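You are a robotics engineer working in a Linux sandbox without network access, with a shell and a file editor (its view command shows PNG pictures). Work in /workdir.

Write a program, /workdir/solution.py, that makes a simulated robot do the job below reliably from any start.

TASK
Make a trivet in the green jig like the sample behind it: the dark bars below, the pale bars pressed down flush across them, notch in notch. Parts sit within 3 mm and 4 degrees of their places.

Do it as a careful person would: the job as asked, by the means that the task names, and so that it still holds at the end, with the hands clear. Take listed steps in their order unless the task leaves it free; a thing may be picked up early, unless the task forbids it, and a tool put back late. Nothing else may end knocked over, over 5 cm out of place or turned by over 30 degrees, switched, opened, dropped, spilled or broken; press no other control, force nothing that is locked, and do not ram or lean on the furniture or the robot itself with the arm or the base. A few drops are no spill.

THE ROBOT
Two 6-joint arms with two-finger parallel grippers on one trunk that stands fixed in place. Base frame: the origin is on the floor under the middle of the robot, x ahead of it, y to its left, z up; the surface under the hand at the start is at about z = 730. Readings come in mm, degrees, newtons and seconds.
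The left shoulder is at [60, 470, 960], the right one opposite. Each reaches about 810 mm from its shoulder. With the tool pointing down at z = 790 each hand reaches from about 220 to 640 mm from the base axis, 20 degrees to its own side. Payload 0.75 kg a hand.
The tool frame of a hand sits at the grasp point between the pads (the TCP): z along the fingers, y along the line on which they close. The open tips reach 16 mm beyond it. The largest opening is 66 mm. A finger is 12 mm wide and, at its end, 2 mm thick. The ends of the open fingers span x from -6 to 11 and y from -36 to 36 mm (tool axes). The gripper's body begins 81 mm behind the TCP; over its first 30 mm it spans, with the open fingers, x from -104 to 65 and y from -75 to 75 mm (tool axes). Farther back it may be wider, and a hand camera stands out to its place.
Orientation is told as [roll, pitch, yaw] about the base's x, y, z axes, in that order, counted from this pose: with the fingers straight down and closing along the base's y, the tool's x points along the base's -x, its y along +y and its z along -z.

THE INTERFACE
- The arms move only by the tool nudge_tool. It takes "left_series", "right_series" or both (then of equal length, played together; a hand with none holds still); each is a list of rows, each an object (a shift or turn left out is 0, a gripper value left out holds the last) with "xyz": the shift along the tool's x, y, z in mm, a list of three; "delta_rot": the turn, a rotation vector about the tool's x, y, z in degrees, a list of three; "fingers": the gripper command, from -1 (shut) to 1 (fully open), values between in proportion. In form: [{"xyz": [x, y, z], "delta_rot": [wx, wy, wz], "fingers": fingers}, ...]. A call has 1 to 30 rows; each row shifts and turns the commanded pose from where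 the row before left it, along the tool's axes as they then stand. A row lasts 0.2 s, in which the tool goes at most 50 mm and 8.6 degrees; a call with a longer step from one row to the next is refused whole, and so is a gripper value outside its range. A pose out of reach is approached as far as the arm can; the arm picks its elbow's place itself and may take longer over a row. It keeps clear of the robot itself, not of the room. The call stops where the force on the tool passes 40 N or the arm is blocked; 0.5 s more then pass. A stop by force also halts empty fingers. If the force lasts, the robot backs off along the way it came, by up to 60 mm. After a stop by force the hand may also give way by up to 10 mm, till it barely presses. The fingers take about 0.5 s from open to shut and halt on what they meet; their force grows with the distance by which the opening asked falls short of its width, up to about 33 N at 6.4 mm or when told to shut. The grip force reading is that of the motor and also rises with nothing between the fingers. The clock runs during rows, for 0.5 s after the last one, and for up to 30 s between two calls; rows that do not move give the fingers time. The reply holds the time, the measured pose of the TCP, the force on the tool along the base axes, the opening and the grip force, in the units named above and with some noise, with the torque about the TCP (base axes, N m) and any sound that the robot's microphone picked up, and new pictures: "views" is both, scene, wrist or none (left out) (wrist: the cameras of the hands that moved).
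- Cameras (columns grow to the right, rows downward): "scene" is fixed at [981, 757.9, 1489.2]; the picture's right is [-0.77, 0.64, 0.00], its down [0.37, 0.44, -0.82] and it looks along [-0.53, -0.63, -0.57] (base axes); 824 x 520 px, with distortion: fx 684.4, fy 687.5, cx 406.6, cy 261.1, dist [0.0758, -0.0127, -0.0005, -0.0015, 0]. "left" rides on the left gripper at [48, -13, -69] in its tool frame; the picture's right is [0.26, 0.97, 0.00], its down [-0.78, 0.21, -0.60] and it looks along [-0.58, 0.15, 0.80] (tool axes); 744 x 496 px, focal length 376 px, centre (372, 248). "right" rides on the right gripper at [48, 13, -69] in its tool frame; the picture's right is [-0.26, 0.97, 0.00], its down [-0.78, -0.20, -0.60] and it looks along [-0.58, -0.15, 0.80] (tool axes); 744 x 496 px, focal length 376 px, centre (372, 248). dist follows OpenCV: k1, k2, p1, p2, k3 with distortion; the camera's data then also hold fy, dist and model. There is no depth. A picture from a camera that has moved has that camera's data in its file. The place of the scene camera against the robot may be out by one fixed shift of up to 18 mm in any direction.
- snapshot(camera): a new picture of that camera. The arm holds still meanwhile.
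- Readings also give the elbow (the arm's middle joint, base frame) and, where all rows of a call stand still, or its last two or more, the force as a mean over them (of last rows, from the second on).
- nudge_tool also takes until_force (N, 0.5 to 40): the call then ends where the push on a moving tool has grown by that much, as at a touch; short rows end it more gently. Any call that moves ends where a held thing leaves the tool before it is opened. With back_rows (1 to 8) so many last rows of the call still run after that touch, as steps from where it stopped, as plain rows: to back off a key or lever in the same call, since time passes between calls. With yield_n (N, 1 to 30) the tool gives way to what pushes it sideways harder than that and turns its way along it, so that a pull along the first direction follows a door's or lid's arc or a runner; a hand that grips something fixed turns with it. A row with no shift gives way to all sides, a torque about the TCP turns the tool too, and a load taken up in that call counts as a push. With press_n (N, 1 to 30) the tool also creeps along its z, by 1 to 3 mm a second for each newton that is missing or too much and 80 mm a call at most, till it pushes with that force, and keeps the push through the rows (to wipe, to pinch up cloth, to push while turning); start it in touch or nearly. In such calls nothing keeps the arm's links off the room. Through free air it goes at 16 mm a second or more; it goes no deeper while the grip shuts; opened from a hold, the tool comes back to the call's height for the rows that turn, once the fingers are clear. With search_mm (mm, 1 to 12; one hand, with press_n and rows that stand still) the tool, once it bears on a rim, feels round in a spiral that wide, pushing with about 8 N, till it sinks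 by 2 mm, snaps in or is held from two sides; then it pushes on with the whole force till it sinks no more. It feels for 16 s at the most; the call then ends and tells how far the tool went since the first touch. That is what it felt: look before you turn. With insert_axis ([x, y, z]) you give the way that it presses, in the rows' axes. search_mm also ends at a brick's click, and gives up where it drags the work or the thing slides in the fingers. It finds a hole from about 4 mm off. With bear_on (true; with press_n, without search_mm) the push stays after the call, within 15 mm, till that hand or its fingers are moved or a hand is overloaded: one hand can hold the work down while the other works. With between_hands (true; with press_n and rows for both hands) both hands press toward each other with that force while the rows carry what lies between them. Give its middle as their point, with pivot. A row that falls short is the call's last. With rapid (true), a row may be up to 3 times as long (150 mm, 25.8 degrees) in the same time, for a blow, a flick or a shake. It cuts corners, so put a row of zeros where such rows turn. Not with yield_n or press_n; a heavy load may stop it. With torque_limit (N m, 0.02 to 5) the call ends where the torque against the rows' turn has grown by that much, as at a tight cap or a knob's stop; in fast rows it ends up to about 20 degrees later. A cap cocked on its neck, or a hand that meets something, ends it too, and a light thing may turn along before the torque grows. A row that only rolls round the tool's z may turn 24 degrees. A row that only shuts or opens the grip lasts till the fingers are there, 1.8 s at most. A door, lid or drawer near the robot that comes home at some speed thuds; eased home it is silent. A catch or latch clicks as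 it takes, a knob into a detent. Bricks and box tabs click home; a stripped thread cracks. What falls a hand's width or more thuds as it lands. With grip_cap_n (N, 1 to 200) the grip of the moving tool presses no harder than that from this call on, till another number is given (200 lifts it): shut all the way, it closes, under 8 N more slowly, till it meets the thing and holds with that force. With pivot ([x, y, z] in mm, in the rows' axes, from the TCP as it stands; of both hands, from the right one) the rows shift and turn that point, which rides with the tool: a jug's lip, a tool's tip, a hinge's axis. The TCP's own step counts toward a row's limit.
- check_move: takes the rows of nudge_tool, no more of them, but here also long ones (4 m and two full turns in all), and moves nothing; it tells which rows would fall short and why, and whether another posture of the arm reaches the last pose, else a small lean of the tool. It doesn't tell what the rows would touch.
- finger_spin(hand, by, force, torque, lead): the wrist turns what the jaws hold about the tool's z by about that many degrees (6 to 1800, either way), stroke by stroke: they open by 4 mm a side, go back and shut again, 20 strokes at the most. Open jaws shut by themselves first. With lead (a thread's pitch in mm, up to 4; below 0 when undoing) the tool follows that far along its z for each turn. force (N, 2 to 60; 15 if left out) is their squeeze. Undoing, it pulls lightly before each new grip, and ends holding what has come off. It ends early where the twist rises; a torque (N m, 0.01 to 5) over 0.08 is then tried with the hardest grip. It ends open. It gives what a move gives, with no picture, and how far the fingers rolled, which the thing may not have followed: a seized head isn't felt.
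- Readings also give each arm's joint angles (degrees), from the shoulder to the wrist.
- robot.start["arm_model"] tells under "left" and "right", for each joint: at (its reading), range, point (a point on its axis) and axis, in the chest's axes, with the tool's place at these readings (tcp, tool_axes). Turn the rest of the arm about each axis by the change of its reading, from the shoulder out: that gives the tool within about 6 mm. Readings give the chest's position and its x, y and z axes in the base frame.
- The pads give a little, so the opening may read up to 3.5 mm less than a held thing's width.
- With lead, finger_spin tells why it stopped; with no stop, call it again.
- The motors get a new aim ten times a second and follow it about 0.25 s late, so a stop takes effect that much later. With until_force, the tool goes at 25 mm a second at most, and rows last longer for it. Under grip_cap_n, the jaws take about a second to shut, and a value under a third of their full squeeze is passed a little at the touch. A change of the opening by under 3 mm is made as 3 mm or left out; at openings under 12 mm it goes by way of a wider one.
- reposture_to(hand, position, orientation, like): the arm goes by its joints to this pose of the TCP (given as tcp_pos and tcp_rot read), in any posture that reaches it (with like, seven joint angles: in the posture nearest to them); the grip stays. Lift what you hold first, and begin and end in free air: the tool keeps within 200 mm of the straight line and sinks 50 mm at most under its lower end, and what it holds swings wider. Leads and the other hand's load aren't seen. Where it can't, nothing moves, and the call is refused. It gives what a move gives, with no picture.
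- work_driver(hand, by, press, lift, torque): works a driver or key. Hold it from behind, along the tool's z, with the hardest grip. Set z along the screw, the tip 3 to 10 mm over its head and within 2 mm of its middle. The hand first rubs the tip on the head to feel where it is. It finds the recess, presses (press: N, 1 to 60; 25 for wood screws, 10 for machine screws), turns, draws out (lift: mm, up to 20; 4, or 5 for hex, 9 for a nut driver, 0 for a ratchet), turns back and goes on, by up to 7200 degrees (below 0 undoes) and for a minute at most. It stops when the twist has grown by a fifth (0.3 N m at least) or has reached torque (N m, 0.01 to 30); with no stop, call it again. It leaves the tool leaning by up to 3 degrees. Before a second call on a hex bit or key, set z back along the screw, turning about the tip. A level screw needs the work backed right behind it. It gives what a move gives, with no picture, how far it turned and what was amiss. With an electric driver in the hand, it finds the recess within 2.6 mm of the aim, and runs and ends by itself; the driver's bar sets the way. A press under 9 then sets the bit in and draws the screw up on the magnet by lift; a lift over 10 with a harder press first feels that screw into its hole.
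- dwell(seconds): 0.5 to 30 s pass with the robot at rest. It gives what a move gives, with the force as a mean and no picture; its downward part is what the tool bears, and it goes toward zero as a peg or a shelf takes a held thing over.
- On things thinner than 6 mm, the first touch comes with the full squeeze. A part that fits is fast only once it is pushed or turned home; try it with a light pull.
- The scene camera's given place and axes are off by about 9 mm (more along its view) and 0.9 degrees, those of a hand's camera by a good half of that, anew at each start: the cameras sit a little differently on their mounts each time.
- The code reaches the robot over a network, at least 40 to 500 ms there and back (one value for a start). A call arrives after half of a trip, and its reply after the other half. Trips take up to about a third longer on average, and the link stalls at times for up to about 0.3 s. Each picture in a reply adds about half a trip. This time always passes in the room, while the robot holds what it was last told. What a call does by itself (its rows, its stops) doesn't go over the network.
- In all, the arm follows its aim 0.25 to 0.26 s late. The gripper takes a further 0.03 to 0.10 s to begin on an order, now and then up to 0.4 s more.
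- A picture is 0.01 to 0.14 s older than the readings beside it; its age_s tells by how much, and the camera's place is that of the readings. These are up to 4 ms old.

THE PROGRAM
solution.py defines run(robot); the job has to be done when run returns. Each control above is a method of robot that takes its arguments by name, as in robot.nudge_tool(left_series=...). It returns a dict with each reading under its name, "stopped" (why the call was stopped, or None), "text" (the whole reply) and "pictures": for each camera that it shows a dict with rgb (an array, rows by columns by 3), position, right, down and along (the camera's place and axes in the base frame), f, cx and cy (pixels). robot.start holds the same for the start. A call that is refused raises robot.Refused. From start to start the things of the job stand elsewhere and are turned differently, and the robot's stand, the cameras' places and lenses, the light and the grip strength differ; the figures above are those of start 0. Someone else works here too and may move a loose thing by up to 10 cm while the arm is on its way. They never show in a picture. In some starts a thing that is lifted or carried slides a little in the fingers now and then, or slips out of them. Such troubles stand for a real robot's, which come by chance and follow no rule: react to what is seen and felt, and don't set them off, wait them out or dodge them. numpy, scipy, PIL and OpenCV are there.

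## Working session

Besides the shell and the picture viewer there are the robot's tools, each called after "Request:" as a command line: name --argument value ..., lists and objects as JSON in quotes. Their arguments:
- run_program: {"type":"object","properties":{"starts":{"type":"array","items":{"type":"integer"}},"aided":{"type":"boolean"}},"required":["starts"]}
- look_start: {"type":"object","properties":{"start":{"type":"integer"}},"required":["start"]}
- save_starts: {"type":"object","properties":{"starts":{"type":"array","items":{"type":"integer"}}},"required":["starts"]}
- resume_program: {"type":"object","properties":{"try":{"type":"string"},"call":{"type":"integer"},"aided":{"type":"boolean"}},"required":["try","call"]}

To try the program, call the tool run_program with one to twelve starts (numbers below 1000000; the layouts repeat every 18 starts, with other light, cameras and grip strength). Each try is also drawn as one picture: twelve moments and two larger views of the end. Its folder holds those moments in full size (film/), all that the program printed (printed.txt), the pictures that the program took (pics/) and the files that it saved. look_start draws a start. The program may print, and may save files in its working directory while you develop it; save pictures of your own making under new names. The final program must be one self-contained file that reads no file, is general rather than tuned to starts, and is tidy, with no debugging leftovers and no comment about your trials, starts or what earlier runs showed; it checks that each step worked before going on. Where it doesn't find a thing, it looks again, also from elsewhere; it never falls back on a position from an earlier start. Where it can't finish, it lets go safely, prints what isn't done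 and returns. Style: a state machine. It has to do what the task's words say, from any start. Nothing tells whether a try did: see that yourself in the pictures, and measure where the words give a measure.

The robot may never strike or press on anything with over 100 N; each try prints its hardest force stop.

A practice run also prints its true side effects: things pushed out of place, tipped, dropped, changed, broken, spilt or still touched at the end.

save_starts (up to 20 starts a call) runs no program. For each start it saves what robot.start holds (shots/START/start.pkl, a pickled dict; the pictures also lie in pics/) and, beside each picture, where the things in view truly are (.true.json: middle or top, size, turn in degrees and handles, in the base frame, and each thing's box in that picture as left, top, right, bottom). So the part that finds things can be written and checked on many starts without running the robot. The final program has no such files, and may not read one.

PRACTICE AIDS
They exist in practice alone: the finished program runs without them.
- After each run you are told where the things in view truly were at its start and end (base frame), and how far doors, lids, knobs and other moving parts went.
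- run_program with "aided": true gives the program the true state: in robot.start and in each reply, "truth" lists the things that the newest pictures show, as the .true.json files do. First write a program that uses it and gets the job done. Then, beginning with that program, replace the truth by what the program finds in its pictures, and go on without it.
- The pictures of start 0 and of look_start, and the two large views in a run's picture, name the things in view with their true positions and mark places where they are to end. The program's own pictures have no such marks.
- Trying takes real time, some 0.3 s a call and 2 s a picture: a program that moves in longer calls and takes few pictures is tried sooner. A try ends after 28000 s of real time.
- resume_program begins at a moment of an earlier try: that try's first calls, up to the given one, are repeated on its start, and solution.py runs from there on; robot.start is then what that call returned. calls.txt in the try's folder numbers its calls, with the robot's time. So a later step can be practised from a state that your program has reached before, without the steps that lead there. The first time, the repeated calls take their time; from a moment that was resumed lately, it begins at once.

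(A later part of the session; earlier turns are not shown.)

```bash
cd /workdir; cat src/g_search.py src/h_plans.py
```

```text
# ---------------------------------------------------------------- finding things

class Plan:
    """A picture laid onto the table, as cells seen from above."""

    CELL = 2.0
    XS, YS = np.arange(100, 940, CELL), np.arange(-620, 620, CELL)

    def __init__(self, world, view):
        self.view, self.eye = view, inverse(world.eye(view))
        self.things = world.things(view)[0]

    def spots(self, height, stride=1):
        cells = np.stack(np.broadcast_arrays(self.XS[::stride, None], self.YS[::stride], TABLE_Z + height), -1)
        points = carry(self.eye, cells)
        return points[..., :2] / np.maximum(points[..., 2:], 1.0)

    def share(self, material, height):
        spots = self.spots(height)
        return likeness(self.view.colours(spots))[..., material] * self.view.shows(spots)

    def expected(self, height):
        """The material that each cell would show if there were only the known things."""
        spots = self.spots(height, 2)
        shown = self.view.shows(spots)
        materials = np.full(shown.shape, HIDDEN)
        materials[shown] = cast_rays(spots[shown], self.things)[0]
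        return np.kron(materials, np.ones((2, 2), int))

    def place(self, row, column):
        return np.array([self.XS[0], self.YS[0]]) + self.CELL * np.array([row, column])

    def rectangles(self, maps, scorer, step):
        """Turns the maps through half a turn and lists (score, place, yaw, kind) at the scores' peaks."""
        rows, columns = np.nonzero(cv2.blur(maps[0], (5, 5)) > 0.4)
        found = []
        for yaw in np.arange(0, np.pi, step) if len(rows) else ():
            axes = turn([0, 0, yaw])[:2, :2]
            turned = np.c_[rows, columns] @ axes
            low, high = turned.min(0) - 20, turned.max(0) + 20
            back = np.c_[axes, axes @ low][::-1][:, [1, 0, 2]]
            size = tuple(int(n) for n in (high - low)[::-1])
            warped = [cv2.warpAffine(m, back, size, flags=cv2.INTER_LINEAR | cv2.WARP_INVERSE_MAP) for m in maps]
            for kind, score in scorer(*warped):
                for row, column in np.argwhere((score > 0.3) & (score == cv2.dilate(score, np.ones((7, 7))))):
                    found.append((score[row, column], self.place(*axes @ (low + [row, column])), yaw, kind))
        return sorted(found, key=lambda item: -item[0])

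    def mean_over(self, cells, length, width, along=0.0, across=0.0):
        size = [int(extent / self.CELL / 2) * 2 + 1 for extent in (width, length)]
        mean = cv2.blur(cells, size, borderType=cv2.BORDER_CONSTANT)
        return np.roll(mean, (-round(along / self.CELL), -round(across / self.CELL)), (0, 1))

    def plates(self):
        def scorer(green):
            inner = self.mean_over(green, *2 * PLATE_HALF)
            yield None, inner - 2 * np.maximum(1.6 * self.mean_over(green, *2.53 * PLATE_HALF) - inner, 0)

        return self.rectangles([self.share(GREEN, PLATE_HEIGHT - 3).astype(np.float32)], scorer, 3 * DEG)

    def bars(self, material, lengths, floor=0.0):
        """Strips of the material as long as a bar, with both ends in view; above the table they may cross others."""
        expected = self.expected(floor + 9)
        ground = np.isin(expected, (TABLE, GREEN, WHITE, DARK, PALE) if floor else (TABLE, GREEN, WHITE))
        seen, unexplained = (cv2.erode(cells.astype(np.float32), np.ones((3, 3)))
                             for cells in (ground, ground & (expected != material)))
        share = sum(self.share(material, floor + height) for height in (3, 9, 15)).astype(np.float32) / 3

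        def scorer(fresh, wood, seen):
            for length in lengths:
                core = self.mean_over(wood, length - 6, 10)
                core -= 2 * np.maximum(0.4 - self.mean_over(fresh, length - 6, 10), 0)
                tips = np.minimum(*(self.mean_over(wood, 14, 10, sign * (length / 2 - 9)) for sign in (-1, 1)))
                ends = np.maximum(*(self.mean_over(1 - seen + fresh, 10, 10, sign * (length / 2 + 9))
                                    for sign in (-1, 1)))
                flanks = sum(self.mean_over(fresh, length, 6, 0, sign * 15) for sign in (-1, 1)) / 2
                yield length, core + 0.3 * (tips - 1) - 0.3 * ends - 0.5 * flanks

        return self.rectangles([share * unexplained, share * seen, seen], scorer, 2.5 * DEG)

    def lattice(self):
        """The place where dark and pale wood are most mixed, and how strongly."""
        dark, pale = (self.share(material, BAR_HEIGHT - 3) for material in (DARK, PALE))
        dark, pale = (self.mean_over(a * (1 - b), 40, 40) for a, b in ((dark, pale), (pale, dark)))
        mixed = self.mean_over(self.mean_over(np.sqrt(np.abs(dark * pale)), 150, 150), 80, 80)
        return self.place(*np.unravel_index(mixed.argmax(), mixed.shape)), mixed.max()


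def find_jig(world, view):
    """Fits the jig to the likeliest green rectangle, both ways round, and keeps the better fit."""
    belief, fits = world.belief, []
    before = belief.saved()
    for _, place, yaw, _ in Plan(world, view).plates()[:1]:
        for angle in (yaw, yaw + np.pi / 2):
            frame = flat_pose(*place, TABLE_Z + PLATE_HEIGHT, (angle + np.pi / 2) % np.pi - np.pi / 2)
            world.put(world.jig, frame, spread([60, 60, 0], [0, 0, 4]))
            world.absorb([view], [world.jig], [GREEN], 30)
            world.absorb([view], [world.jig])
            fits.append((world.agreement([view], world.jig), belief.saved()))
            belief.restore(before)
    agreement, fitted = max(fits, key=lambda fit: fit[0], default=(0, before))
    world.jig.known = agreement > 0.55
    belief.restore(fitted if world.jig.known else before)
    return world.jig.known


def find_sample(world, view):
    """Places the sample trivet, whose bars are not to be taken for loose ones."""
    place, strength = Plan(world, view).lattice()
    if strength > max(0.15, world.sample_strength):
        world.sample_strength = strength
        world.put(world.sample, flat_pose(*place, TABLE_Z), np.zeros(6))


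def wood_at_ends(world, view, bar):
    """How much of a bar's wood shows just inside and just beyond each of its ends; NaN where that is hidden.

    Pale wood may be washed out by glare, which so counts neither for it nor against it."""
    things = world.things(view)[0]
    frame = inverse(world.eye(view)) @ bar.pose
    shares = np.full((2, 2), np.nan)
    for end, beyond in itertools.product((0, 1), (0, 1)):
        offsets = np.arange(4, 20, 2.5) if beyond else -np.arange(2, 12, 1.5)
        points = carry(frame, block((2 * end - 1) * (bar.length / 2 + offsets), (-3, 3), (-6, -2)))
        spots = points[:, :2] / np.maximum(points[:, 2:], 1.0)
        expected = cast_rays(spots, things)[0]
        seen = ~np.isin(expected, (bar.material, BLACK, HIDDEN)) if beyond else expected == bar.material
        spots = spots[seen & view.shows(spots)]
        if len(spots) > 5:
            colours = view.colours(spots[None])
            glare = 0.4 * (bar.material == PALE and not beyond) * (colours[..., 0] > 243)
            shares[beyond, end] = np.maximum(likeness(colours)[..., bar.material], glare).mean()
    return shares


def find_bars(world, view):
    """Looks in the picture for the bars not seen yet, which lie on the table the right way up."""
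    for material in (DARK, PALE):
        missing = [bar for bar in world.bars if bar.material == material and not bar.known and bar.last_place is None]
        tried = []
        strips = Plan(world, view).bars(material, {bar.length for bar in missing}) if missing else []
        for score, place, yaw, length in sorted(strips, key=lambda strip: -strip[0] - strip[3] / 1000):
            bar = next((bar for bar in missing if bar.length == length and not bar.known), None)
            taken = any((np.abs(carry(inverse(other.pose), [*place, 0])[:2]) < [other.length / 2, 12]).all()
                        for other in missing if other.known)
            if bar is None or taken or len(tried) > 20 or any(
                    np.linalg.norm(place - other) < 9 and kind == length for other, kind in tried):
                continue
            tried.append((place, length))
            before = world.belief.saved()
            world.put(bar, flat_pose(*place, TABLE_Z + BAR_HEIGHT / 2, yaw), spread([60, 60, 0], [0, 0, 10]))
            bar.known = not (wood_at_ends(world, view, bar)[1] > 0.85).any()
            if bar.known:
                distance = np.linalg.norm(world.eye(view)[:3, 3] - bar.pose[:3, 3])
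                world.absorb([view], [bar], None, 14 * view.focal / distance)
                inside, beyond = wood_at_ends(world, view, bar)
                bar.known = world.agreement([view], bar) > 0.65 and (inside > 0.45).all() and (beyond < 0.4).all()
            if bar.known:
                world.table_points += list(carry(inverse(world.jig.pose) @ bar.pose, bar.ends))
            else:
                world.belief.restore(before)


def ends_fit(world, view, bar):
    """Whether the picture allows that the bar ends where it is believed to."""
    inside, beyond = wood_at_ends(world, view, bar)
    return not ((inside < 0.25).any() or (beyond > 0.7).any())


def looks_the_same(world, view, earlier, bar):
    """Whether a held bar shows its notches just where an earlier picture by the same hand did."""
    line = block(np.arange(-bar.length / 2, bar.length / 2, 0.2), (-3, 0, 3), [4])
    points = carry(inverse(world.eye(view)) @ bar.pose, line)
    spots = points[:, :2] / np.maximum(points[:, 2:], 1.0)
    shown = view.shows(spots) & (cast_rays(spots, world.things(view)[0])[0] == bar.material)
    shown = shown.reshape(-1, 3).all(1)
    light = np.array([np.log(picture.colours(spots.reshape(-1, 3, 2)).sum(2) + 30).mean(1)
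                      for picture in (view, earlier)])
    steps = np.abs(light[:, 4:] - light[:, :-4])[:, shown[4:] & shown[:-4]]
    return steps.size > 200 and steps.max(1).min() > 0.1 and np.corrcoef(steps)[0, 1] > 0.7


def stray_strips(world, view):
    """(bar, pose) for the likeliest place of each missing bar, be it on the table, the jig or other bars."""
    plan, found = Plan(world, view), []
    for bar in (bar for bar in world.bars if not bar.known):
        options = [(0.5, None)]
        for floor in (0, PLATE_HEIGHT, PLATE_HEIGHT + BAR_HEIGHT):
            for score, place, yaw, _ in plan.bars(bar.material, [bar.length], floor)[:20]:
                frame = flat_pose(*place, TABLE_Z + floor + BAR_HEIGHT / 2, yaw)
                line = carry(frame, np.linspace(*bar.ends, 30)) - [0, 0, BAR_HEIGHT / 2]
                if floor == 0 or distances(line, boxes(world)).min() < 8:
                    options.append((score, frame))
        found.append((bar, max(options, key=lambda option: option[0])[1]))
    return [(bar, frame) for bar, frame in found if frame is not None]


def fit_stray(world, views, bar, frame):
    """Fits a bar that lies anyhow near `frame` to pinned pictures, first its line, then its roll; tells how well."""
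    ray = frame[:3, 3] - world.eye(views[0])[:3, 3]
    guesses = [nudged(frame, np.r_[ray * height / ray[2], 0, 0, 0]) @ pose(turn([0, pitch * DEG, 0])) @ rolled(roll)
               for height in (0, 9, -9) for pitch in (0, 8, -8) for roll in (0, np.pi / 2)]
    rolling = np.r_[0, 0, 0, 12 * DEG * frame[:3, 0]][None]
    world.put(bar, frame, spread(4, 4))
    if not world.refit(views, bar, [(guess, rolling) for guess in guesses], 0.3, 0.7):
        return 0.0
    level = bar.value @ rolled(-np.arctan2(bar.value[2, 1], bar.value[2, 2]))
    world.put(bar, level, spread(2, 1.5))
    guesses = [(level @ rolled(roll * DEG), rolling) for roll in range(0, 360, 30)]
    agreement = world.refit(views, bar, guesses, 0.3, 0.92)
    return agreement * (sum(ends_fit(world, view, bar) for view in views) > len(views) / 2)


# ---------------------------------------------------------------- choosing poses

Stance = namedtuple("Stance", "cost turn")
Transfer = namedtuple("Transfer", "cost arm bar grip pick place lane spot")
Meeting = namedtuple("Meeting", "cost tool face grip")
Gaze = namedtuple("Gaze", "row tilt")

STEEP, OBLIQUE = Gaze(-0.15, 20 * DEG), Gaze(-0.36, -15 * DEG)
LIFT = 60.0
GRASP_ROOM = 13.0
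TILTS = np.array([0, 14, -14, 24, -24, 32, -32, 39]) * DEG
PICK_ROLLS = [(roll * DEG, (roll / 10) ** 2) for roll in (0, 8, -8, 15, -15, 21, -21, 27, -27)]
PLACE_ROLLS = [(roll * DEG, abs(roll) / 2 + 3 * (roll != 0)) for roll in (0, 4, -4, 8, -8, 12, -12, 16, -16)]
LEVEL = [(0.0, 0.0)]
RELAY_COST = 4.0
FINGER_POINTS = np.array([corner + share * (upper - corner) for corner, upper in zip(FINGER[:4], FINGER[4:])
                          for share in (0, 0.08, 0.16, 0.3, 0.5)])
HAND_BOXES = [(pose(place=middle), np.array(half)) for middle, half in (
    ((14, 0, -111), (44, 76, 30)), ((-67, 0, -125), (37, 24, 28)), ((3, 0, -57), (30, 52, 24)),
    ((48, 0, -69), (22, 35, 21)), ((0, 0, -9), (15, 32, 25)))]
HAND_POINTS = np.vstack([carry(frame, half * block(*[np.linspace(-1, 1, 5)] * 3)) for frame, half in HAND_BOXES])


def hand_axes(yaw, tilt):
    """Fingers down and closing across `yaw`, then swung toward the camera's side by `tilt`."""
    return turn([0, 0, yaw]) @ turn([0, tilt, 0]) @ np.diag([-1.0, 1.0, -1.0])


def vantage(arm, target, heading, distance, gaze):
    """(cost, readings) for a clear view of `target` by the hand's camera, facing as near `heading` as it can."""
    ray = arm.camera.value[:3, :3] @ [0, gaze.row, 1]
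    options = []
    for yaw, less in itertools.product(np.arange(0, 360, 20) * DEG, (0, 15 * DEG, 30 * DEG)):
        axes = hand_axes(yaw, gaze.tilt - less * np.sign(gaze.tilt))
        eye = target - distance * axes @ ray / np.linalg.norm(ray)
        tool = pose(axes, eye - axes @ arm.camera.value[:3, 3])
        joints = arm.joints_for(tool)
        if arm.chain.slack(joints) > 6 * DEG and chest_room(carry(tool, HAND_CORNERS)) > 40:
            options.append((1 - np.cos(yaw - heading) + abs(less - 5 * DEG), joints))
    return min(options, key=lambda option: option[0], default=(np.inf, None))


def seat(world, material, lane):
    """The pose of a bar in its place in the jig."""
    shift = (lane - 2) * PITCH
    if material == DARK:
        return world.jig.pose @ flat_pose(0, shift, BAR_HEIGHT / 2)
    return world.jig.pose @ flat_pose(shift, 0, BAR_HEIGHT / 2, np.pi / 2)


def free_lanes(world, bar):
    return [lane for lane, length in enumerate(LANE_LENGTHS) if length == bar.length
            and not any(other.material == bar.material and other.lane == lane for other in world.bars)]


def is_covered(world, bar):
    """Whether a pale bar in the jig holds this one down. The short bars do not cross one another."""
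    return bar.material == DARK and any(other.material == PALE and other.lane is not None
                                        and max(bar.length, other.length) > min(LANE_LENGTHS) for other in world.bars)


def misfit(world, bar, lane):
    """How far the worse end of a bar lies beside its place in the jig, and how far above it."""
    ends = carry(inverse(seat(world, bar.material, lane)) @ bar.pose, bar.ends)
    ends = ends[np.argsort(ends[:, 0])] - bar.ends
    return np.abs(ends[:, :2]).max(), ends[:, 2].max()


def grips(bar, face):
    """(cost, tool in the face's frame) for each way to hold the bar between two notches, cheapest first."""
    outer = min(1.5 * PITCH, bar.length / 2 - 8)
    options = []
    for tilt, (offset, cost) in itertools.product(TILTS, ((-PITCH / 2, 0), (PITCH / 2, 0.3), (-outer, 1.5),
                                                          (outer, 1.8))):
        clear_of_holders = abs(offset) < bar.length / 2 - 20
        depth = 11.0 if bar.material == DARK and is_upright(face) and clear_of_holders else 8.0
        axes = hand_axes(0, tilt)
        corners = FINGER @ axes.T
        corners[:, 2] -= corners[:, 2].min() + depth
        tips, roots = corners[:4], corners[4:]
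        at_top = tips + (roots - tips) * np.clip(tips[:, 2:] / (tips[:, 2:] - roots[:, 2:]), 0, 1)
        extent = np.r_[tips[:, 0], at_top[:, 0]]
        place = corners[0] - axes @ FINGER[0] + [offset - (extent.min() + extent.max()) / 2, 0, section(face)[1] / 2]
        options.append((cost + (tilt / ((22 if tilt > 0 else 17) * DEG)) ** 2, pose(axes, place)))
    return sorted(options, key=lambda option: option[0])


def swung(held, angle):
    """A pose in the tool frame after it has pivoted between the pads."""
    pad = pose(place=FINGERTIP - [0, 0, 5])
    return pad @ pose(turn([0, angle, 0])) @ inverse(pad) @ held


def pitch_in_hand(face):
    """The angle by which a face frame, given in the tool frame, is off square to the fingers."""
    return np.arctan2(-face[0, 2], -face[2, 2])


def boxes(world, skip=None):
    """(pose, half sizes) of the things on the table."""
    listed = [(raised(world.jig.pose, -PLATE_HEIGHT / 2), np.r_[PLATE_HALF, PLATE_HEIGHT / 2])]
    listed += [(world.jig.pose @ flat_pose(sign * (length / 2 - 1), (lane - 2) * PITCH, 0),
                np.array([6.6, 11.5, HOLDER_HEIGHT])) for lane, length in enumerate(LANE_LENGTHS) for sign in (-1, 1)]
    listed += [(bar.pose, np.array([bar.length, BAR_WIDTH, BAR_HEIGHT]) / 2)
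               for bar in world.bars if bar.known and bar.arm is None and bar is not skip]
    if world.sample.known:
        listed += [(world.sample.pose @ flat_pose(0, 0, 0, yaw), np.array([125, 85, BAR_HEIGHT]))
                   for yaw in (0, np.pi / 2)]
    return listed


def distances(points, things):
    """Distance from each point to the nearest box."""
    frames, halves = (np.array(part) for part in zip(*things))
    local = (points.reshape(-1, 3) - frames[:, None, :3, 3]) @ frames[:, :3, :3]
    return np.linalg.norm(np.maximum(np.abs(local) - halves[:, None], 0), axis=-1).min(0).reshape(points.shape[:-1])


def finger_room(tool, opening, things):
    points = np.vstack([(FINGER_POINTS + [0, opening / 2, 0]) * [1, sign, 1] for sign in (-1, 1)])
    return distances(carry(tool, points), things).min()


def strain(arm, tool, things):
    """A price for how near the arm comes to its limits at this pose and above it; infinite beyond them."""
    joints = arm.joints_for(tool)
    slack = arm.chain.slack(joints)
    if slack < DEG:
        return np.inf
    slack = min(slack, arm.chain.slack(arm.joints_for(raised(tool, LIFT))))
    hand = carry(tool, HAND_CORNERS)
    room = min(chest_room(hand), chest_room(carry(arm.chain.forward(joints), HAND_CORNERS)))
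    if slack < DEG or room < 6 or hand[:-1, 2].min() < TABLE_Z + 14 or distances(hand[:-1], things).min() < 8:
        return np.inf
    return max(5 - slack / DEG, 0) * 0.7 + max(14 - room, 0) * 0.3 + 0.05 * abs(joints[5])


def stance(arm, frame, grip, rolls, things, opening=None, limit=np.inf):
    """The cheapest turn of a face frame at which the arm can take this grip on it, or None."""
    best = None
    for (roll, cost), flip in itertools.product(rolls, (0, np.pi)):
        if cost >= limit:
            break
        turned = flat_pose(0, 0, 0, flip) @ rolled(roll)
        cost += strain(arm, frame @ turned @ grip, things)
        if opening and cost < limit:
            cost += 3 * max(4 - finger_room(frame @ turned @ grip, opening, things), 0)
        if cost < limit:
            best, limit = Stance(cost, turned), cost
    return best


def transfer(world, arm, bar, source, lane=None, spot=None, limit=np.inf):
    """The cheapest way for one arm to take a bar from `source` to a lane, to a spot or just up; or None."""
    things, best = boxes(world, bar), None
    target, rolls = (spot, LEVEL) if lane is None else (seat(world, bar.material, lane), PLACE_ROLLS)
    opening = section(source)[0] + GRASP_ROOM
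    for cost, grip in grips(bar, source):
        cost += 2 * sum(side == arm.side and np.allclose(grip, failed) for side, failed in bar.failed_grips)
        if target is None:
            in_the_way_of_a_second_hand = max(carry(grip, [20, 0, -100])[0] + 65, 0)
            place = Stance(in_the_way_of_a_second_hand / 10, None)
        else:
            place = stance(arm, target, grip, rolls, things, limit=limit - cost)
        pick = place and stance(arm, face_frame(source), grip, PICK_ROLLS, things, opening, limit - cost - place.cost)
        if pick:
            limit = cost + place.cost + pick.cost
            best = Transfer(limit, arm, bar, grip, pick.turn, place.turn, lane, spot)
    return best


def free_spots(world, bar, arms, height=BAR_HEIGHT):
    """Face frames on bare table for this bar, those that these arms reach best first."""
    hull = ConvexHull(carry(world.jig.pose, world.table_points)[:, :2]).equations
    places = np.stack(np.meshgrid(np.arange(240, 620, 12), np.arange(-336, 337, 12)), -1).reshape(-1, 1, 2)
    shoulders = np.array([arm.chain.shoulder[:2] for arm in arms])
    stretch = np.linalg.norm(places - shoulders, axis=2).max(1)
    things, spots = boxes(world, bar), []
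    for yaw in np.arange(0, np.pi, 15 * DEG):
        line = places + np.outer(np.linspace(-0.5, 0.5, 21) * bar.length, [np.cos(yaw), np.sin(yaw)])
        inside = -(line @ hull[:, :2].T + hull[:, 2]).max((1, 2))
        room = distances(np.concatenate([line, np.full((*line.shape[:2], 1), TABLE_Z + 9)], -1), things).min(1)
        cost = np.maximum(stretch, 540) + 4 * np.maximum(42 - room, 0) + 2 * np.maximum(290 - places[:, 0, 0], 0)
        spots += [(cost[i] + 2 * max(10 - inside[i], 0), places[i, 0], yaw)
                  for i in np.flatnonzero((inside > -10) & (room > 27))]
    chosen = []
    for _, place, yaw in sorted(spots, key=lambda spot: spot[0]):
        if all(np.linalg.norm(place - other) > 30 or abs(np.sin(yaw - angle)) > 0.4 for other, angle in chosen):
            chosen.append((place, yaw))
            yield flat_pose(*place, TABLE_Z + height / 2, yaw)


def relay(world, bar, lane, limit):
    """The cheapest way to lay a bar where the other arm can take it on to its lane, or None."""
    best = None
    for spot in itertools.islice(free_spots(world, bar, world.arms.values()), 14):
        for giver, taker in itertools.permutations(world.arms.values()):
            first = transfer(world, giver, bar, bar.pose, spot=spot, limit=limit - RELAY_COST)
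            second = first and transfer(world, taker, bar, spot, lane, limit=limit - RELAY_COST - first.cost)
            if second:
                limit = RELAY_COST + first.cost + second.cost
                best = first._replace(cost=limit)
    return best


def next_transfer(world, material):
    """The cheapest move that brings a loose bar of this material to, or toward, a free lane; or None.

    Bars that lie the wrong way up or on top of something go first."""
    def cost_of(plan):
        return plan.cost if plan else np.inf

    loose = [bar for bar in world.bars if bar.known and bar.lane is None]
    fallen = [bar for bar in loose if not is_upright(bar.pose) or bar.pose[2, 3] > TABLE_Z + BAR_HEIGHT / 2 + 2]
    best = None
    for bars in (fallen, loose):
        pairs = [(bar, lane) for bar in bars if bar.material == material and is_upright(bar.pose)
                 for lane in free_lanes(world, bar)]
        for (bar, lane), arm in itertools.product(pairs, world.arms.values()):
            best = transfer(world, arm, bar, bar.pose, lane, limit=cost_of(best)) or best
        for bar, lane in pairs:
            if cost_of(best) > RELAY_COST + 1:
                best = relay(world, bar, lane, cost_of(best)) or best
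        for bar, arm in itertools.product(() if best else fallen, world.arms.values()):
            best = transfer(world, arm, bar, bar.pose, limit=cost_of(best)) or best
        if best:
            return best
    return None


def resting_place(world, bar, face, planned):
    """(pose of the bar, pose of the tool) for laying a held bar on the table, at the planned spot if possible.

    Where the bar hangs too steeply for the hand to level it, the table is left to do the rest."""
    arm, things, held = bar.arm, boxes(world), bar.value @ face
    spots = [] if planned is None else [planned]
    spots += itertools.islice(free_spots(world, bar, [arm], section(face)[1]), 60)
    pitch, best, limit = pitch_in_hand(held), None, np.inf
    for share, (rank, spot) in itertools.product((0, 0.3, 0.6, 1), enumerate(spots)):
        cost = 0.04 * rank + share * abs(pitch) / (5 * DEG) + 8 * (spot is not planned)
        grip = inverse(swung(held, -share * pitch))
        place = stance(arm, spot, grip, LEVEL, things, section(face)[0] + GRASP_ROOM, limit - cost)
        if place:
            best, limit = (spot @ place.turn @ inverse(face), spot @ place.turn @ grip), cost + place.cost
    return best or straight_down(bar, things)


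def straight_down(bar, things):
    """(pose of the bar, pose of the tool) where a held bar, lowered as it hangs, first meets something."""
    points = np.vstack([carry(bar.pose, np.linspace(*bar.ends, 20)), carry(bar.arm.tool, HAND_CORNERS)])
    drop = 0.0
    while min(distances(points - [0, 0, drop], things).min(), points[:, 2].min() - drop - TABLE_Z) > BAR_HEIGHT / 2:
        drop += 1.0
    return raised(bar.pose, -drop), raised(bar.arm.tool, -drop)


def meeting(world, bar, face, taker):
    """The cheapest way to pass a held bar to the other hand a quarter turn nearer to upright, or None."""
    giver, things, best = bar.arm, boxes(world), None
    for quarter, flip in itertools.product((np.pi / 2, -np.pi / 2), (0, np.pi)):
        new_face = face @ rolled(quarter) @ flat_pose(0, 0, 0, flip)
        for price, grip in grips(bar, new_face) if new_face[2, 2] > face[2, 2] + 0.5 else ():
            apart = bar.value @ new_face @ grip
            room = min(distances(carry(frame, HAND_POINTS), HAND_BOXES).min() for frame in (apart, inverse(apart)))
            price += 0.3 * max(35 - room, 0)
            for x, yaw in itertools.product((380, 440), np.arange(0, 360, 30) * DEG):
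                tool = flat_pose(x, 0, TABLE_Z + 160, yaw) @ rolled(-quarter / 2) @ inverse(bar.value @ face)
                leaning = min(-arm.outward * frame[1, 2] for arm, frame in ((giver, tool), (taker, tool @ apart)))
                cost = price + 1 - leaning
                if room > 12 and leaning > 0.4 and (best is None or cost < best.cost):
                    cost += strain(giver, tool, things) + strain(taker, tool @ apart, things)
                    cost += strain(taker, backed(tool @ apart, 80), things)
                    if cost < (best.cost if best else np.inf):
                        best = Meeting(cost, tool, new_face, grip)
    return best


def pressing_pose(world, place, first):
    """(arm, tool, point of its shut fingertips) for pressing on a place with the least lean, or None."""
    things, options = boxes(world), []
    tips = np.vstack([FINGER[:4], FINGER[:4] * [1, -1, 1]])
    for arm, lean in itertools.product(world.arms.values(), np.array([0, 10, 18, 25, 31, 37, 43]) * DEG):
        outward = np.arctan2(*(place - arm.chain.shoulder)[1::-1])
        for yaw, price in ((yaw_of(-arm.tool), 0.0), (outward, 0.5)):
            axes = hand_axes(outward, -lean) @ turn([0, 0, outward - yaw])
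            heights = tips @ axes[2]
            point = tips[heights < heights.min() + 0.5].mean(0)
            tool = pose(axes, place - axes @ point)
            cost = price + (lean / (20 * DEG)) ** 2 + 2.5 * (arm is not first) + strain(arm, tool, things)
            options.append((cost, (arm, tool, point)))
    cost, best = min(options, key=lambda option: option[0])
    return best if np.isfinite(cost) else None
```

```bash
cd /workdir; cat src/i_job.py | head -280
```

```text
# ---------------------------------------------------------------- the job

State = enum.Enum("State", "SURVEY SEARCH CHOOSE APPROACH GRASP CARRY HAND_OVER LAY_DOWN INSERT PUSH_IN RELEASE "
                           "INSPECT PRESS VERIFY RECOVER FINISH DONE")


class Job:
    """The state machine: each state is the method of that name, which returns the next state."""

    # Views of the table: place from the jig's middle (ahead, outward), the hand's heading and its distance.
    SIGHTS = ((0, 0, -40, 380), (60, 230, 0, 340), (0, 60, 180, 280), (-150, 200, 180, 330),
              (-170, 220, -90, 330), (-170, 90, -90, 330), (50, 220, -90, 350), (50, 300, 180, 350),
              (-60, 330, -45, 360), (140, 180, -30, 330), (-170, -40, -135, 350))
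    # Doubts about a bar's pose: none, nudged on the table, steady or slid in the fingers, in its lane.
    UNMOVED = np.zeros(6)
    NUDGED = spread([3, 3, 0], [0, 0, 2])
    STEADY = spread([0.1, 0, 0.1], [0.1, 0.1, 0])
    SLID = spread([4, 0.1, 3], [0.5, 5, 0.3])
    SEATED = spread([0.5, 0.5, 3], [1, 1, 0.5])
    # Aims for a bar that is going in, in the order of trying: mm away from the shoulder, as the arm gives that way.
    AIMS = (-0.6, -2.0, 0.8, -3.3)
    # The share of its outline that a bar in its lane has to show: as it is let go, and among the other bars.
    CLEAR_ALONE, CLEAR_AMONG = {DARK: 0.55, PALE: 0.72}, {DARK: 0.3, PALE: 0.8}
    # How many choices of a bar and setbacks there may be in all before the job is given up.
    PATIENCE = 55

    def __init__(self, robot):
        self.world = World(robot)
        self.plan = self.arm = self.bar = self.gripped_face = self.clear_look = None
        self.effort = self.attempts = self.reviews = 0
        self.faults = []

    def run(self):
        state = State.SURVEY
        while state is not State.DONE:
            try:
                state = getattr(self, state.name.lower())()
            except Stopped as reason:
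                print("Setback in %s: %s" % (state.name, reason))
                self.effort += 1
                state = State.RECOVER if self.effort < self.PATIENCE + 15 else State.DONE
        for bar in self.world.bars:
            if bar.lane is None or bar in self.faults:
                print("Not done: the %s is not in its place." % bar.name)

    # Moving and looking.

    def other(self, arm):
        return next(other for other in self.world.arms.values() if other is not arm)

    def take_up(self, arm):
        """Makes this the working arm and parks any other out of its way."""
        for other in self.world.arms.values():
            tool = pose(hand_axes(-0.3 * other.outward, 0), (290, 440 * other.outward, 960))
            if other is not arm and np.linalg.norm(other.tool[:3, 3] - tool[:3, 3]) > 40:
                self.lift(other)
                other.move(tool, opening=FULL_OPENING)
        self.arm = arm

    @staticmethod
    def lift(arm, height=LIFT, **options):
        """Raises the hand straight up until it and its load are this far above the finished trivet."""
        rise = TABLE_Z + PLATE_HEIGHT + BAR_HEIGHT + height - carry(arm.tool, arm.extremes())[:, 2].min()
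        if rise > 8 or options:
            tool = raised(arm.tool, max(rise, 0))
            joints = arm.joints_for(tool)
            if joints is None:
                joints = arm.reaching(arm.joints, FINGERTIP, carry(tool, FINGERTIP), [0, 1, 2])
            arm.drive(joints, pace=20, learn=False, **options)

    def look_at(self, arms, place, heading, distance, gaze=STEEP):
        """A picture of a place by one of these hands, facing about along `heading`; None if out of reach."""
        _, joints, arm = min(((*vantage(arm, place, heading, distance, gaze), arm) for arm in arms),
                             key=lambda option: option[0] + 0.25 * (option[2] is not self.arm))
        if joints is None:
            return None
        self.take_up(arm)
        self.lift(arm)
        arm.drive(joints, opening=FULL_OPENING, look=True)
        return arm.view

    def sight(self, arm, ahead, outward, heading, distance):
        place = carry(self.world.jig.pose, [ahead, outward * arm.outward, 0])
        return self.look_at([arm], place, heading * arm.outward * DEG, distance)

    def miss(self, goal, point):
        return carry(self.arm.tool, point) - carry(goal, point)

    def descend(self, goal, point, heights, tolerance, **options):
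        """Steps down to these heights over the goal and lines up at the last of them."""
        for height in heights:
            self.arm.creep(point, carry(raised(goal, height), point), **options)
        self.line_up(goal, point, heights[-1], tolerance)

    def line_up(self, goal, point, height, tolerance, tries=4):
        for _ in range(tries):
            miss = self.miss(goal, point)
            if np.linalg.norm(miss[:2]) < tolerance and miss[2] < height + 2:
                return
            self.arm.creep(point, carry(raised(goal, min(height, miss[2])), point))

    # Finding things.

    def missing(self):
        return [bar for bar in self.world.bars if not bar.known]

    def jig_views(self):
        self.take_up(None)
        yield self.world.overview()
        for arm, ahead, outward in itertools.product(self.world.arms.values(), (480, 380), (0, 150)):
            yield self.look_at([arm], np.array([ahead, outward * arm.outward, TABLE_Z]), -0.7 * arm.outward, 420)

    def survey(self):
        """Finds the jig, the sample and the bars, and learns each arm's errors on the way."""
        world = self.world
        for view in filter(None, self.jig_views()):
            if find_jig(world, view):
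                find_sample(world, view)
                break
        else:
            print("The jig was not found.")
            return State.FINISH
        for side in SIDES[::-1]:
            arm = world.arms[side]
            for number, view in enumerate(filter(None, (self.sight(arm, *sight) for sight in self.SIGHTS[:4]))):
                if number == 0:
                    world.absorb([view], [arm], None, 50)
                world.register(view)
                find_sample(world, view)
                find_bars(world, view)
                world.absorb([view])
        return State.CHOOSE

    def search_views(self):
        """Pictures of where the missing bars last were, then of the whole table, then of each part of it."""
        for bar, heading in itertools.product(self.missing(), np.array([0, 180, 90, -90]) * DEG):
            if bar.last_place is not None and not bar.known:
                yield self.look_at(self.world.arms.values(), bar.last_place, heading, 360)
        self.take_up(None)
        yield self.world.overview()
        for side in SIDES[::1 if self.missing()[0].material == DARK else -1]:
            for sight in self.SIGHTS[4:] + self.SIGHTS[:4]:
                yield self.sight(self.world.arms[side], *sight)

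    def search(self):
        """Looks for the missing bars, which may have been moved or may have fallen."""
        world, tried = self.world, []
        for view in filter(None, self.search_views()):
            world.absorb([view])
            find_bars(world, view)
            world.pin(view)
            for bar, frame in stray_strips(world, view):
                if sum(other is bar and np.linalg.norm(place - frame[:2, 3]) < 25 for other, place in tried) < 2:
                    tried.append((bar, frame[:2, 3]))
                    bar.known = self.examine(bar, frame, view)
                    if bar.known and self.settle(bar):
                        self.bar = bar
                        return State.PRESS
            if not self.missing():
                break
        for bar in self.missing():
            bar.searches += 1
        return State.CHOOSE

    def examine(self, bar, frame, first):
        """Looks at a strip of wood from more sides, to learn whether it is the bar and which way up it lies."""
        world, views = self.world, [first]
        for heading in yaw_of(frame) + np.array([90, -90, 130, -50]) * DEG:
            world.put(bar, frame, np.zeros(6))
            view = self.look_at(world.arms.values(), frame[:3, 3], heading, 280, OBLIQUE)
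            if view is None:
                break
            world.absorb([view], [self.arm, world.jig] + [other for other in world.bars if other is not bar])
            world.pin(view)
            views.append(view)
            if len(views) > 2:
                agreement = fit_stray(world, views, bar, frame)
                if agreement > 0.9 - 0.05 * len(views) or agreement < 0.45:
                    return agreement > 0.45
        return False

    def settle(self, bar):
        """Takes a bar that was found near the table to lie flat on it; tells whether it has fallen into a lane."""
        world, face = self.world, face_frame(bar.pose)
        level = TABLE_Z + section(bar.pose)[1] / 2
        if np.abs(carry(face, bar.ends)[:, 2] - level).max() < 4 and face[2, 2] > np.cos(15 * DEG):
            flat = flat_pose(*face[:2, 3], level, yaw_of(face))
            world.put(bar, flat @ inverse(quarter_turn(bar.pose)), self.NUDGED)
            world.absorb([self.arm.view])
        if bar.material == DARK or self.next_material() == PALE:
            lowest = carry(inverse(world.jig.pose) @ bar.pose, bar.ends)[:, 2].min() - BAR_HEIGHT / 2
            standing = bar.pose[2, 2] > np.cos(15 * DEG) and not bar.jammed
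            for lane in free_lanes(world, bar):
                beside, above = misfit(world, bar, lane)
                wedged = bar.material == PALE and beside < 6 and lowest < 4
                if wedged or standing and beside < 2.5 and above < self.rim(bar) - 2:
                    bar.lane = lane
        return bar.lane is not None

    # Taking a bar.

    def next_material(self):
        return next((bar.material for bar in self.world.bars if bar.lane is None), None)

    def choose(self):
        """Picks the next bar to move; the dark ones all go in before the first pale one."""
        self.effort += 1
        if self.next_material() is None:
            return State.VERIFY
        if self.effort > self.PATIENCE:
            return State.FINISH
        searches = min((bar.searches for bar in self.missing()), default=np.inf)
        self.plan = next_transfer(self.world, self.next_material()) if searches else None
        if self.plan is None:
            return State.SEARCH if searches < 3 else State.FINISH
        self.bar, self.attempts = self.plan.bar, 0
        return State.APPROACH

    def pick_goal(self):
        return face_frame(self.bar.pose) @ self.plan.pick @ self.plan.grip

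    def still_there(self, widths):
        world, view, bar = self.world, self.arm.view, self.bar
        agreement = world.follow(view, bar, widths)
        return agreement > 0.8 and bar.last_place is not None or agreement > 0 and ends_fit(world, view, bar)

    def approach(self):
        """Comes over the bar and makes sure that it still lies there."""
        arm, bar = self.plan.arm, self.bar
        self.take_up(arm)
        self.lift(arm)
        arm.move(raised(self.pick_goal(), 85), opening=50, look=True)
        if self.still_there((self.NUDGED, 3 * self.NUDGED)):
            arm.hover(self.pick_goal(), FINGERTIP, 32, look=True)
            if self.still_there((self.UNMOVED, self.NUDGED)):
                return State.GRASP
        bar.failed_grips.append((arm.side, self.plan.grip))
        bar.lose()
        return State.CHOOSE

    def close_on(self, arm, face, skew):
        """Shuts the fingers on the bar, up to `skew` degrees off this face, and takes it to sit square in them."""
        bar = self.bar
        arm.grip(0)
        if not -3.5 < arm.opening + 1 - section(face)[0] < 3 + skew / 4:
            raise Stopped("the fingers did not close on the bar")
        held = inverse(arm.tool) @ bar.pose @ face
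        square = pose(turn([0, np.pi + pitch_in_hand(held), 0]), held[:3, 3] * [1, 0, 1])
        doubt = spread([0.7, 0.4, 1 + skew / 10], [1.5 + skew / 4, 1 + skew / 10, 0.7])
        self.gripped_face, self.clear_look = face, None
        self.world.put(bar, square @ inverse(face), doubt, arm)

    def grasp(self):
        arm, bar, goal = self.arm, self.bar, self.pick_goal()
        self.descend(goal, FINGERTIP, [17], 2.5, opening=section(bar.pose)[0] + GRASP_ROOM)
        self.descend(goal, FINGERTIP, [6, 0], 1.4)
        if self.miss(goal, FINGERTIP)[2] > 3.5:
            raise Stopped("the fingers did not get down beside the bar")
        face = quarter_turn(bar.pose) @ flat_pose(0, 0, 0, np.pi * (self.plan.pick[0, 0] < 0))
        self.close_on(arm, face, abs(self.plan.pick[2, 1]) / DEG)
        arm.move(raised(arm.tool, LIFT), pace=20, look=True)
        return State.CARRY

    # With a bar in the hand.

    def watch_load(self):
        """Finds how the bar now sits in the fingers; false if the picture does not show it."""
        world, view, bar = self.world, self.arm.view, self.bar
        if self.arm.opening < 9:
            raise Stopped("the bar has slipped out")
        held, steady = bar.value, self.clear_look and looks_the_same(world, view, self.clear_look, bar)
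        agreement = world.follow(view, bar, [self.STEADY, self.SLID] + [3 * self.SLID] * (not steady))
        if agreement < 0.7 and not steady:
            guesses = [pose(place=(0, 0, sunk)) @ swung(held, angle)
                       for angle in np.arange(-90, 91, 10) * DEG for sunk in (0, 7)]
            guesses += [held @ pose(place=(shift, 0, 0)) for shift in np.arange(-40, 41, 10)]
            agreement = world.refit([view], bar, [(guess, self.SLID) for guess in guesses],
                                    max(agreement + 0.15, 0.7), 0.9) or agreement
        if agreement > 0.75:
```

```bash
cd /workdir; cat src/i_job.py | tail -n +281
```

```text
            self.clear_look = view
        return agreement > 0

    def place_goal(self):
        target = seat(self.world, self.bar.material, self.plan.lane)
        return target @ self.plan.place @ inverse(self.bar.value @ self.gripped_face)

    def fit_to_insert(self):
        """Whether the bar, as it is seen to sit in the fingers, can go into its lane."""
        if not self.watch_load() or self.plan.lane is None:
            return False
        things, goal = boxes(self.world), self.place_goal()
        grip_depth = BAR_HEIGHT / 2 - carry(inverse(self.bar.value), FINGERTIP)[2]
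        return (self.arm.chain.slack(self.arm.joints_for(goal)) > -DEG and 2 < grip_depth < BAR_HEIGHT + 1
                and finger_room(raised(goal, 3), BAR_WIDTH + 4, things) > 0
                and distances(carry(goal, HAND_CORNERS[:-1]), things).min() > 3)

    def carry(self):
        """Takes the bar over its lane, unless it has to be turned over or gripped anew first."""
        fit = self.fit_to_insert()
        if self.attempts > 3 or self.effort > self.PATIENCE:
            return State.LAY_DOWN
        if not is_upright(self.gripped_face):
            return State.HAND_OVER
        if not fit:
            return State.LAY_DOWN
        self.arm.move(raised(self.place_goal(), LIFT), look=True)
        return State.INSERT

    def hand_over(self):
        """Turns the bar by a quarter: the other hand takes it at right angles to this one."""
        world, bar, giver, taker = self.world, self.bar, self.arm, self.other(self.arm)
        chosen = meeting(world, bar, self.gripped_face, taker)
        if chosen is None:
            return State.LAY_DOWN
        self.lift(giver, 80)
        giver.move(chosen.tool, look=True)
        before = bar.value
        if not self.watch_load() or np.abs(carry(bar.value, bar.ends) - carry(before, bar.ends)).max() > 12:
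            raise Stopped("the bar has moved in the fingers")
        try:
            for distance in (80, 32):
                taker.move(backed(bar.pose @ chosen.face @ chosen.grip, distance), opening=40, look=True)
                if not world.follow(taker.view, bar, (self.STEADY, self.SLID)):
                    raise Stopped("the other hand does not see the bar")
            for distance in (14, 4, 0):
                taker.creep(FINGERTIP, carry(backed(bar.pose @ chosen.face @ chosen.grip, distance), FINGERTIP))
            self.close_on(taker, chosen.face, 6)
        finally:
            holder, idle = bar.arm, self.other(bar.arm)
            self.arm = holder
            idle.grip(40)
            idle.move(backed(idle.tool, 70), pace=15)
            self.take_up(holder)
        taker.send([], look=True)
        return State.CARRY

    def lay_down(self):
        """Lays the bar on bare table, for the other arm or for a new grip."""
        arm, bar = self.arm, self.bar
        rest, goal = resting_place(self.world, bar, self.gripped_face, self.plan.spot)
        self.plan = self.plan._replace(lane=None, spot=rest)
        self.lift(arm, 35)
        hanging = max(TABLE_Z - carry(goal, arm.extremes())[:, 2].min(), 0)
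        arm.move(raised(goal, LIFT + hanging), look=True)
        self.watch_load()
        arm.hover(goal, FINGERTIP, 16, pace=12)
        for height in (6, 0):
            arm.creep(FINGERTIP, carry(raised(goal, height), FINGERTIP), learn=height > 0)
        arm.push(arm.reading_for(goal), FINGERTIP, 3)
        return State.RELEASE

    @staticmethod
    def rim(bar):
        """The height over its place at which a bar first meets the holders or the dark bars."""
        return HOLDER_HEIGHT if bar.material == DARK else BAR_HEIGHT

    def heights_left(self):
        """How far above its place the held bar still is at each of its outer notches."""
        goal, bar = self.place_goal(), self.bar
        return np.array([self.miss(goal, carry(bar.value, [along, 0, 0]))[2]
                         for along in notch_places(bar.length)[[0, -1]]])

    def engaged(self):
        """Whether the held bar is so far in that lifting it might pull the trivet apart."""
        beside = np.linalg.norm(self.miss(self.place_goal(), self.bar.value[:3, 3])[:2])
        return beside < 5 and self.heights_left().min() < 6.5 and self.heights_left().mean() < 8

    def aimed(self, shift):
        goal = self.place_goal()
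        outward = np.r_[(goal[:3, 3] - self.arm.chain.shoulder)[:2], 0, 0, 0, 0]
        return nudged(goal, shift * outward / np.linalg.norm(outward))

    def insert(self):
        """Lines the bar up by eye just above its lane and lowers it past the rim."""
        arm, bar, rim = self.arm, self.bar, self.rim(self.bar)
        for height in (28, 15, None):
            if not self.fit_to_insert() or not height and np.ptp(self.heights_left()) > 10:
                raise Stopped("the bar has moved in the fingers")
            if height:
                arm.hover(raised(self.place_goal(), rim / 2), bar.value[:3, 3], rim / 2 + height, look=True)
        goal, middle = self.aimed(self.AIMS[0]), bar.value[:3, 3]
        self.descend(goal, middle, [rim + 9, rim + 3.5], 1.0)
        arm.creep(middle, carry(raised(goal, rim - 5), middle), learn=False)
        if self.heights_left().mean() > rim - 2.5:
            arm.push(arm.reading_for(raised(goal, rim - 3)), middle, 4)
        if self.heights_left().mean() > rim - 2:
            raise Stopped("the bar rests on the rim")
        return State.PUSH_IN

    def push_in(self):
        """Pushes the bar in. Where it hangs in the mouths of the notches, it is eased off and aimed a little aside."""
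        arm, middle, mouth = self.arm, self.bar.value[:3, 3], BAR_HEIGHT / 2
        for number, goal in enumerate(map(self.aimed, self.AIMS)):
            if number:
                arm.creep(middle, carry(raised(goal, mouth + 4), middle), learn=False)
            if self.heights_left().mean() > mouth:
                self.line_up(goal, middle, mouth + 4, 1.0, tries=2)
                arm.creep(middle, carry(raised(goal, mouth - 3), middle), learn=False)
            if 2 < self.heights_left().mean() < mouth + 3:
                arm.push(arm.reading_for(goal), middle, 5)
            if np.abs(self.heights_left() - mouth).max() > 2.5:
                break
        if 2 < self.heights_left().mean() < mouth + 3:
            arm.push(arm.reading_for(goal), middle, 10)
        if not self.engaged():
            raise Stopped("the bar did not go down")
        return State.RELEASE

    def release(self):
        world, arm, bar = self.world, self.arm, self.bar
        if arm.opening < 9:
            raise Stopped("the bar has slipped out")
        arm.push(arm.joints, FINGERTIP, 0)
        width = arm.opening
        arm.grip(width + GRASP_ROOM)
        if arm.opening < width + 7:
            arm.grip(width + GRASP_ROOM + 4)
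        bar.lane, bar.jammed = self.plan.lane, False
        if bar.lane is None:
            world.put(bar, self.plan.spot, self.NUDGED)
        else:
            world.put(bar, seat(world, bar.material, bar.lane), self.SEATED)
        self.lift(arm, 15)
        self.lift(arm, 65, opening=FULL_OPENING, look=True)
        return State.INSPECT

    # With the bar let go.

    def inspect(self):
        """Sees whether the bar lies as it should now that the fingers are off it."""
        world, view, bar = self.world, self.arm.view, self.bar
        if bar.lane is None:
            if self.attempts or world.follow(view, bar, (self.UNMOVED, 2 * self.NUDGED)) < 0.6:
                bar.lose()
            return State.VERIFY if self.attempts > 1 else State.CHOOSE
        agreement = world.follow(view, bar, (self.UNMOVED, spread(3, 2)))
        if agreement > self.CLEAR_ALONE[bar.material] and misfit(world, bar, bar.lane)[0] < 2.8:
            return State.PRESS
        bar.lose()
        return State.CHOOSE

    def press(self):
        """Presses the bar home with the shut fingertips and feels whether it lies flush at both ends.

        If not, it is pressed harder and all along, from its lower end on."""
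        world, bar = self.world, self.bar
        home = seat(world, bar.material, bar.lane)
        tooth = min(1.5 * PITCH, bar.length / 2 - 8)
        offsets = notch_places(bar.length) if bar.material == PALE else (-tooth, tooth)
        places = sorted(carry(home, block(offsets, [0], [BAR_HEIGHT / 2])),
                        key=lambda place: np.linalg.norm(place - self.arm.chain.shoulder))
        heights = [self.press_on(places[end], 17) for end in (0, -1)]
        if max(heights) > 1.5:
            for place in places if heights[0] < heights[1] else places[::-1]:
                self.press_on(place, 24)
            heights = [self.press_on(places[end], 17) for end in (0, -1)]
        self.lift(self.arm)
        bar.jammed = min(heights) < -4 or max(heights) > 3.5
        if bar.jammed:
            bar.lose()
        else:
            world.put(bar, home, self.SEATED)
        return State.CHOOSE

    def press_on(self, place, force):
        """Presses on a place, if a hand reaches it, and tells how far above it the fingertips stayed."""
        way = pressing_pose(self.world, place, self.arm)
        if way is None:
            return 0.0
        arm, goal, point = way
        turning = np.linalg.norm(twist_between(arm.tool, goal)[3:])
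        if arm is not self.arm or arm.opening > 5 or turning > 0.3:
            self.take_up(arm)
            self.lift(arm)
            arm.move(raised(goal, 45), opening=0, look=True)
            self.world.absorb([arm.view])
        arm.hover(goal, point, 20)
        self.descend(goal, point, [11], 2)
        height = np.inf
        with contextlib.suppress(Stopped):
            arm.push(arm.reading_for(goal), point, force)
            height = self.miss(goal, point)[2]
        arm.move(raised(goal, 22), learn=False)
        return height

    def verify(self):
        """Looks over the bars in the jig from both sides; those that do not lie right are to be looked at anew."""
        world = self.world
        seen = {bar: 0.0 for bar in world.bars if bar.lane is not None}
        for bar in seen:
            world.put(bar, seat(world, bar.material, bar.lane), self.SEATED)
        for arm in (self.arm, self.other(self.arm)):
            for view in filter(None, (self.sight(arm, 0, 0, heading, 260) for heading in (-135, -45))):
                world.register(view)
                seen = {bar: max(share, world.agreement([view], bar)) for bar, share in seen.items()}
        self.faults = [bar for bar, share in seen.items()
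                       if share < self.CLEAR_AMONG[bar.material] or max(misfit(world, bar, bar.lane)) > 2.5]
        free = [bar for bar in self.faults if not is_covered(world, bar)]
        self.reviews += self.next_material() is None
        if self.reviews > 2 or len(self.faults) - len(free) > 3:
            return State.FINISH
        for bar in free:
            bar.lose()
        return State.FINISH if self.next_material() is None else State.CHOOSE

    def recover(self):
        """Gets the hand clear after a setback and goes on from what it now holds."""
        arm, bar = self.arm, self.bar
        if arm is None:
            return State.SURVEY if bar is None else State.CHOOSE
        if bar and bar.arm and arm.opening > 9:
            if self.plan.lane is not None and self.engaged():
                return State.RELEASE
            self.attempts += 1
            if self.attempts > 7:
                self.plan = self.plan._replace(lane=None, spot=bar.pose)
                return State.RELEASE
            self.lift(arm, 45, look=True)
            return State.CARRY
        if self.plan and bar.known and bar.lane is None:
            if bar.arm is None:
                bar.failed_grips.append((arm.side, self.plan.grip))
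            bar.lose()
        self.plan = None
        if arm.opening > 5:
            arm.grip(min(max(arm.opening + 8, BAR_WIDTH + GRASP_ROOM), FULL_OPENING))
        self.lift(arm)
        if bar is None:
            return State.SURVEY
        return State.CHOOSE if bar.lane is None else State.PRESS

    def finish(self):
        self.take_up(None)
        return State.DONE


def run(robot):
    Job(robot).run()
```

```bash
cd /workdir; dev/mk; wc -l solution.py
```

```text
2080 solution.py
```

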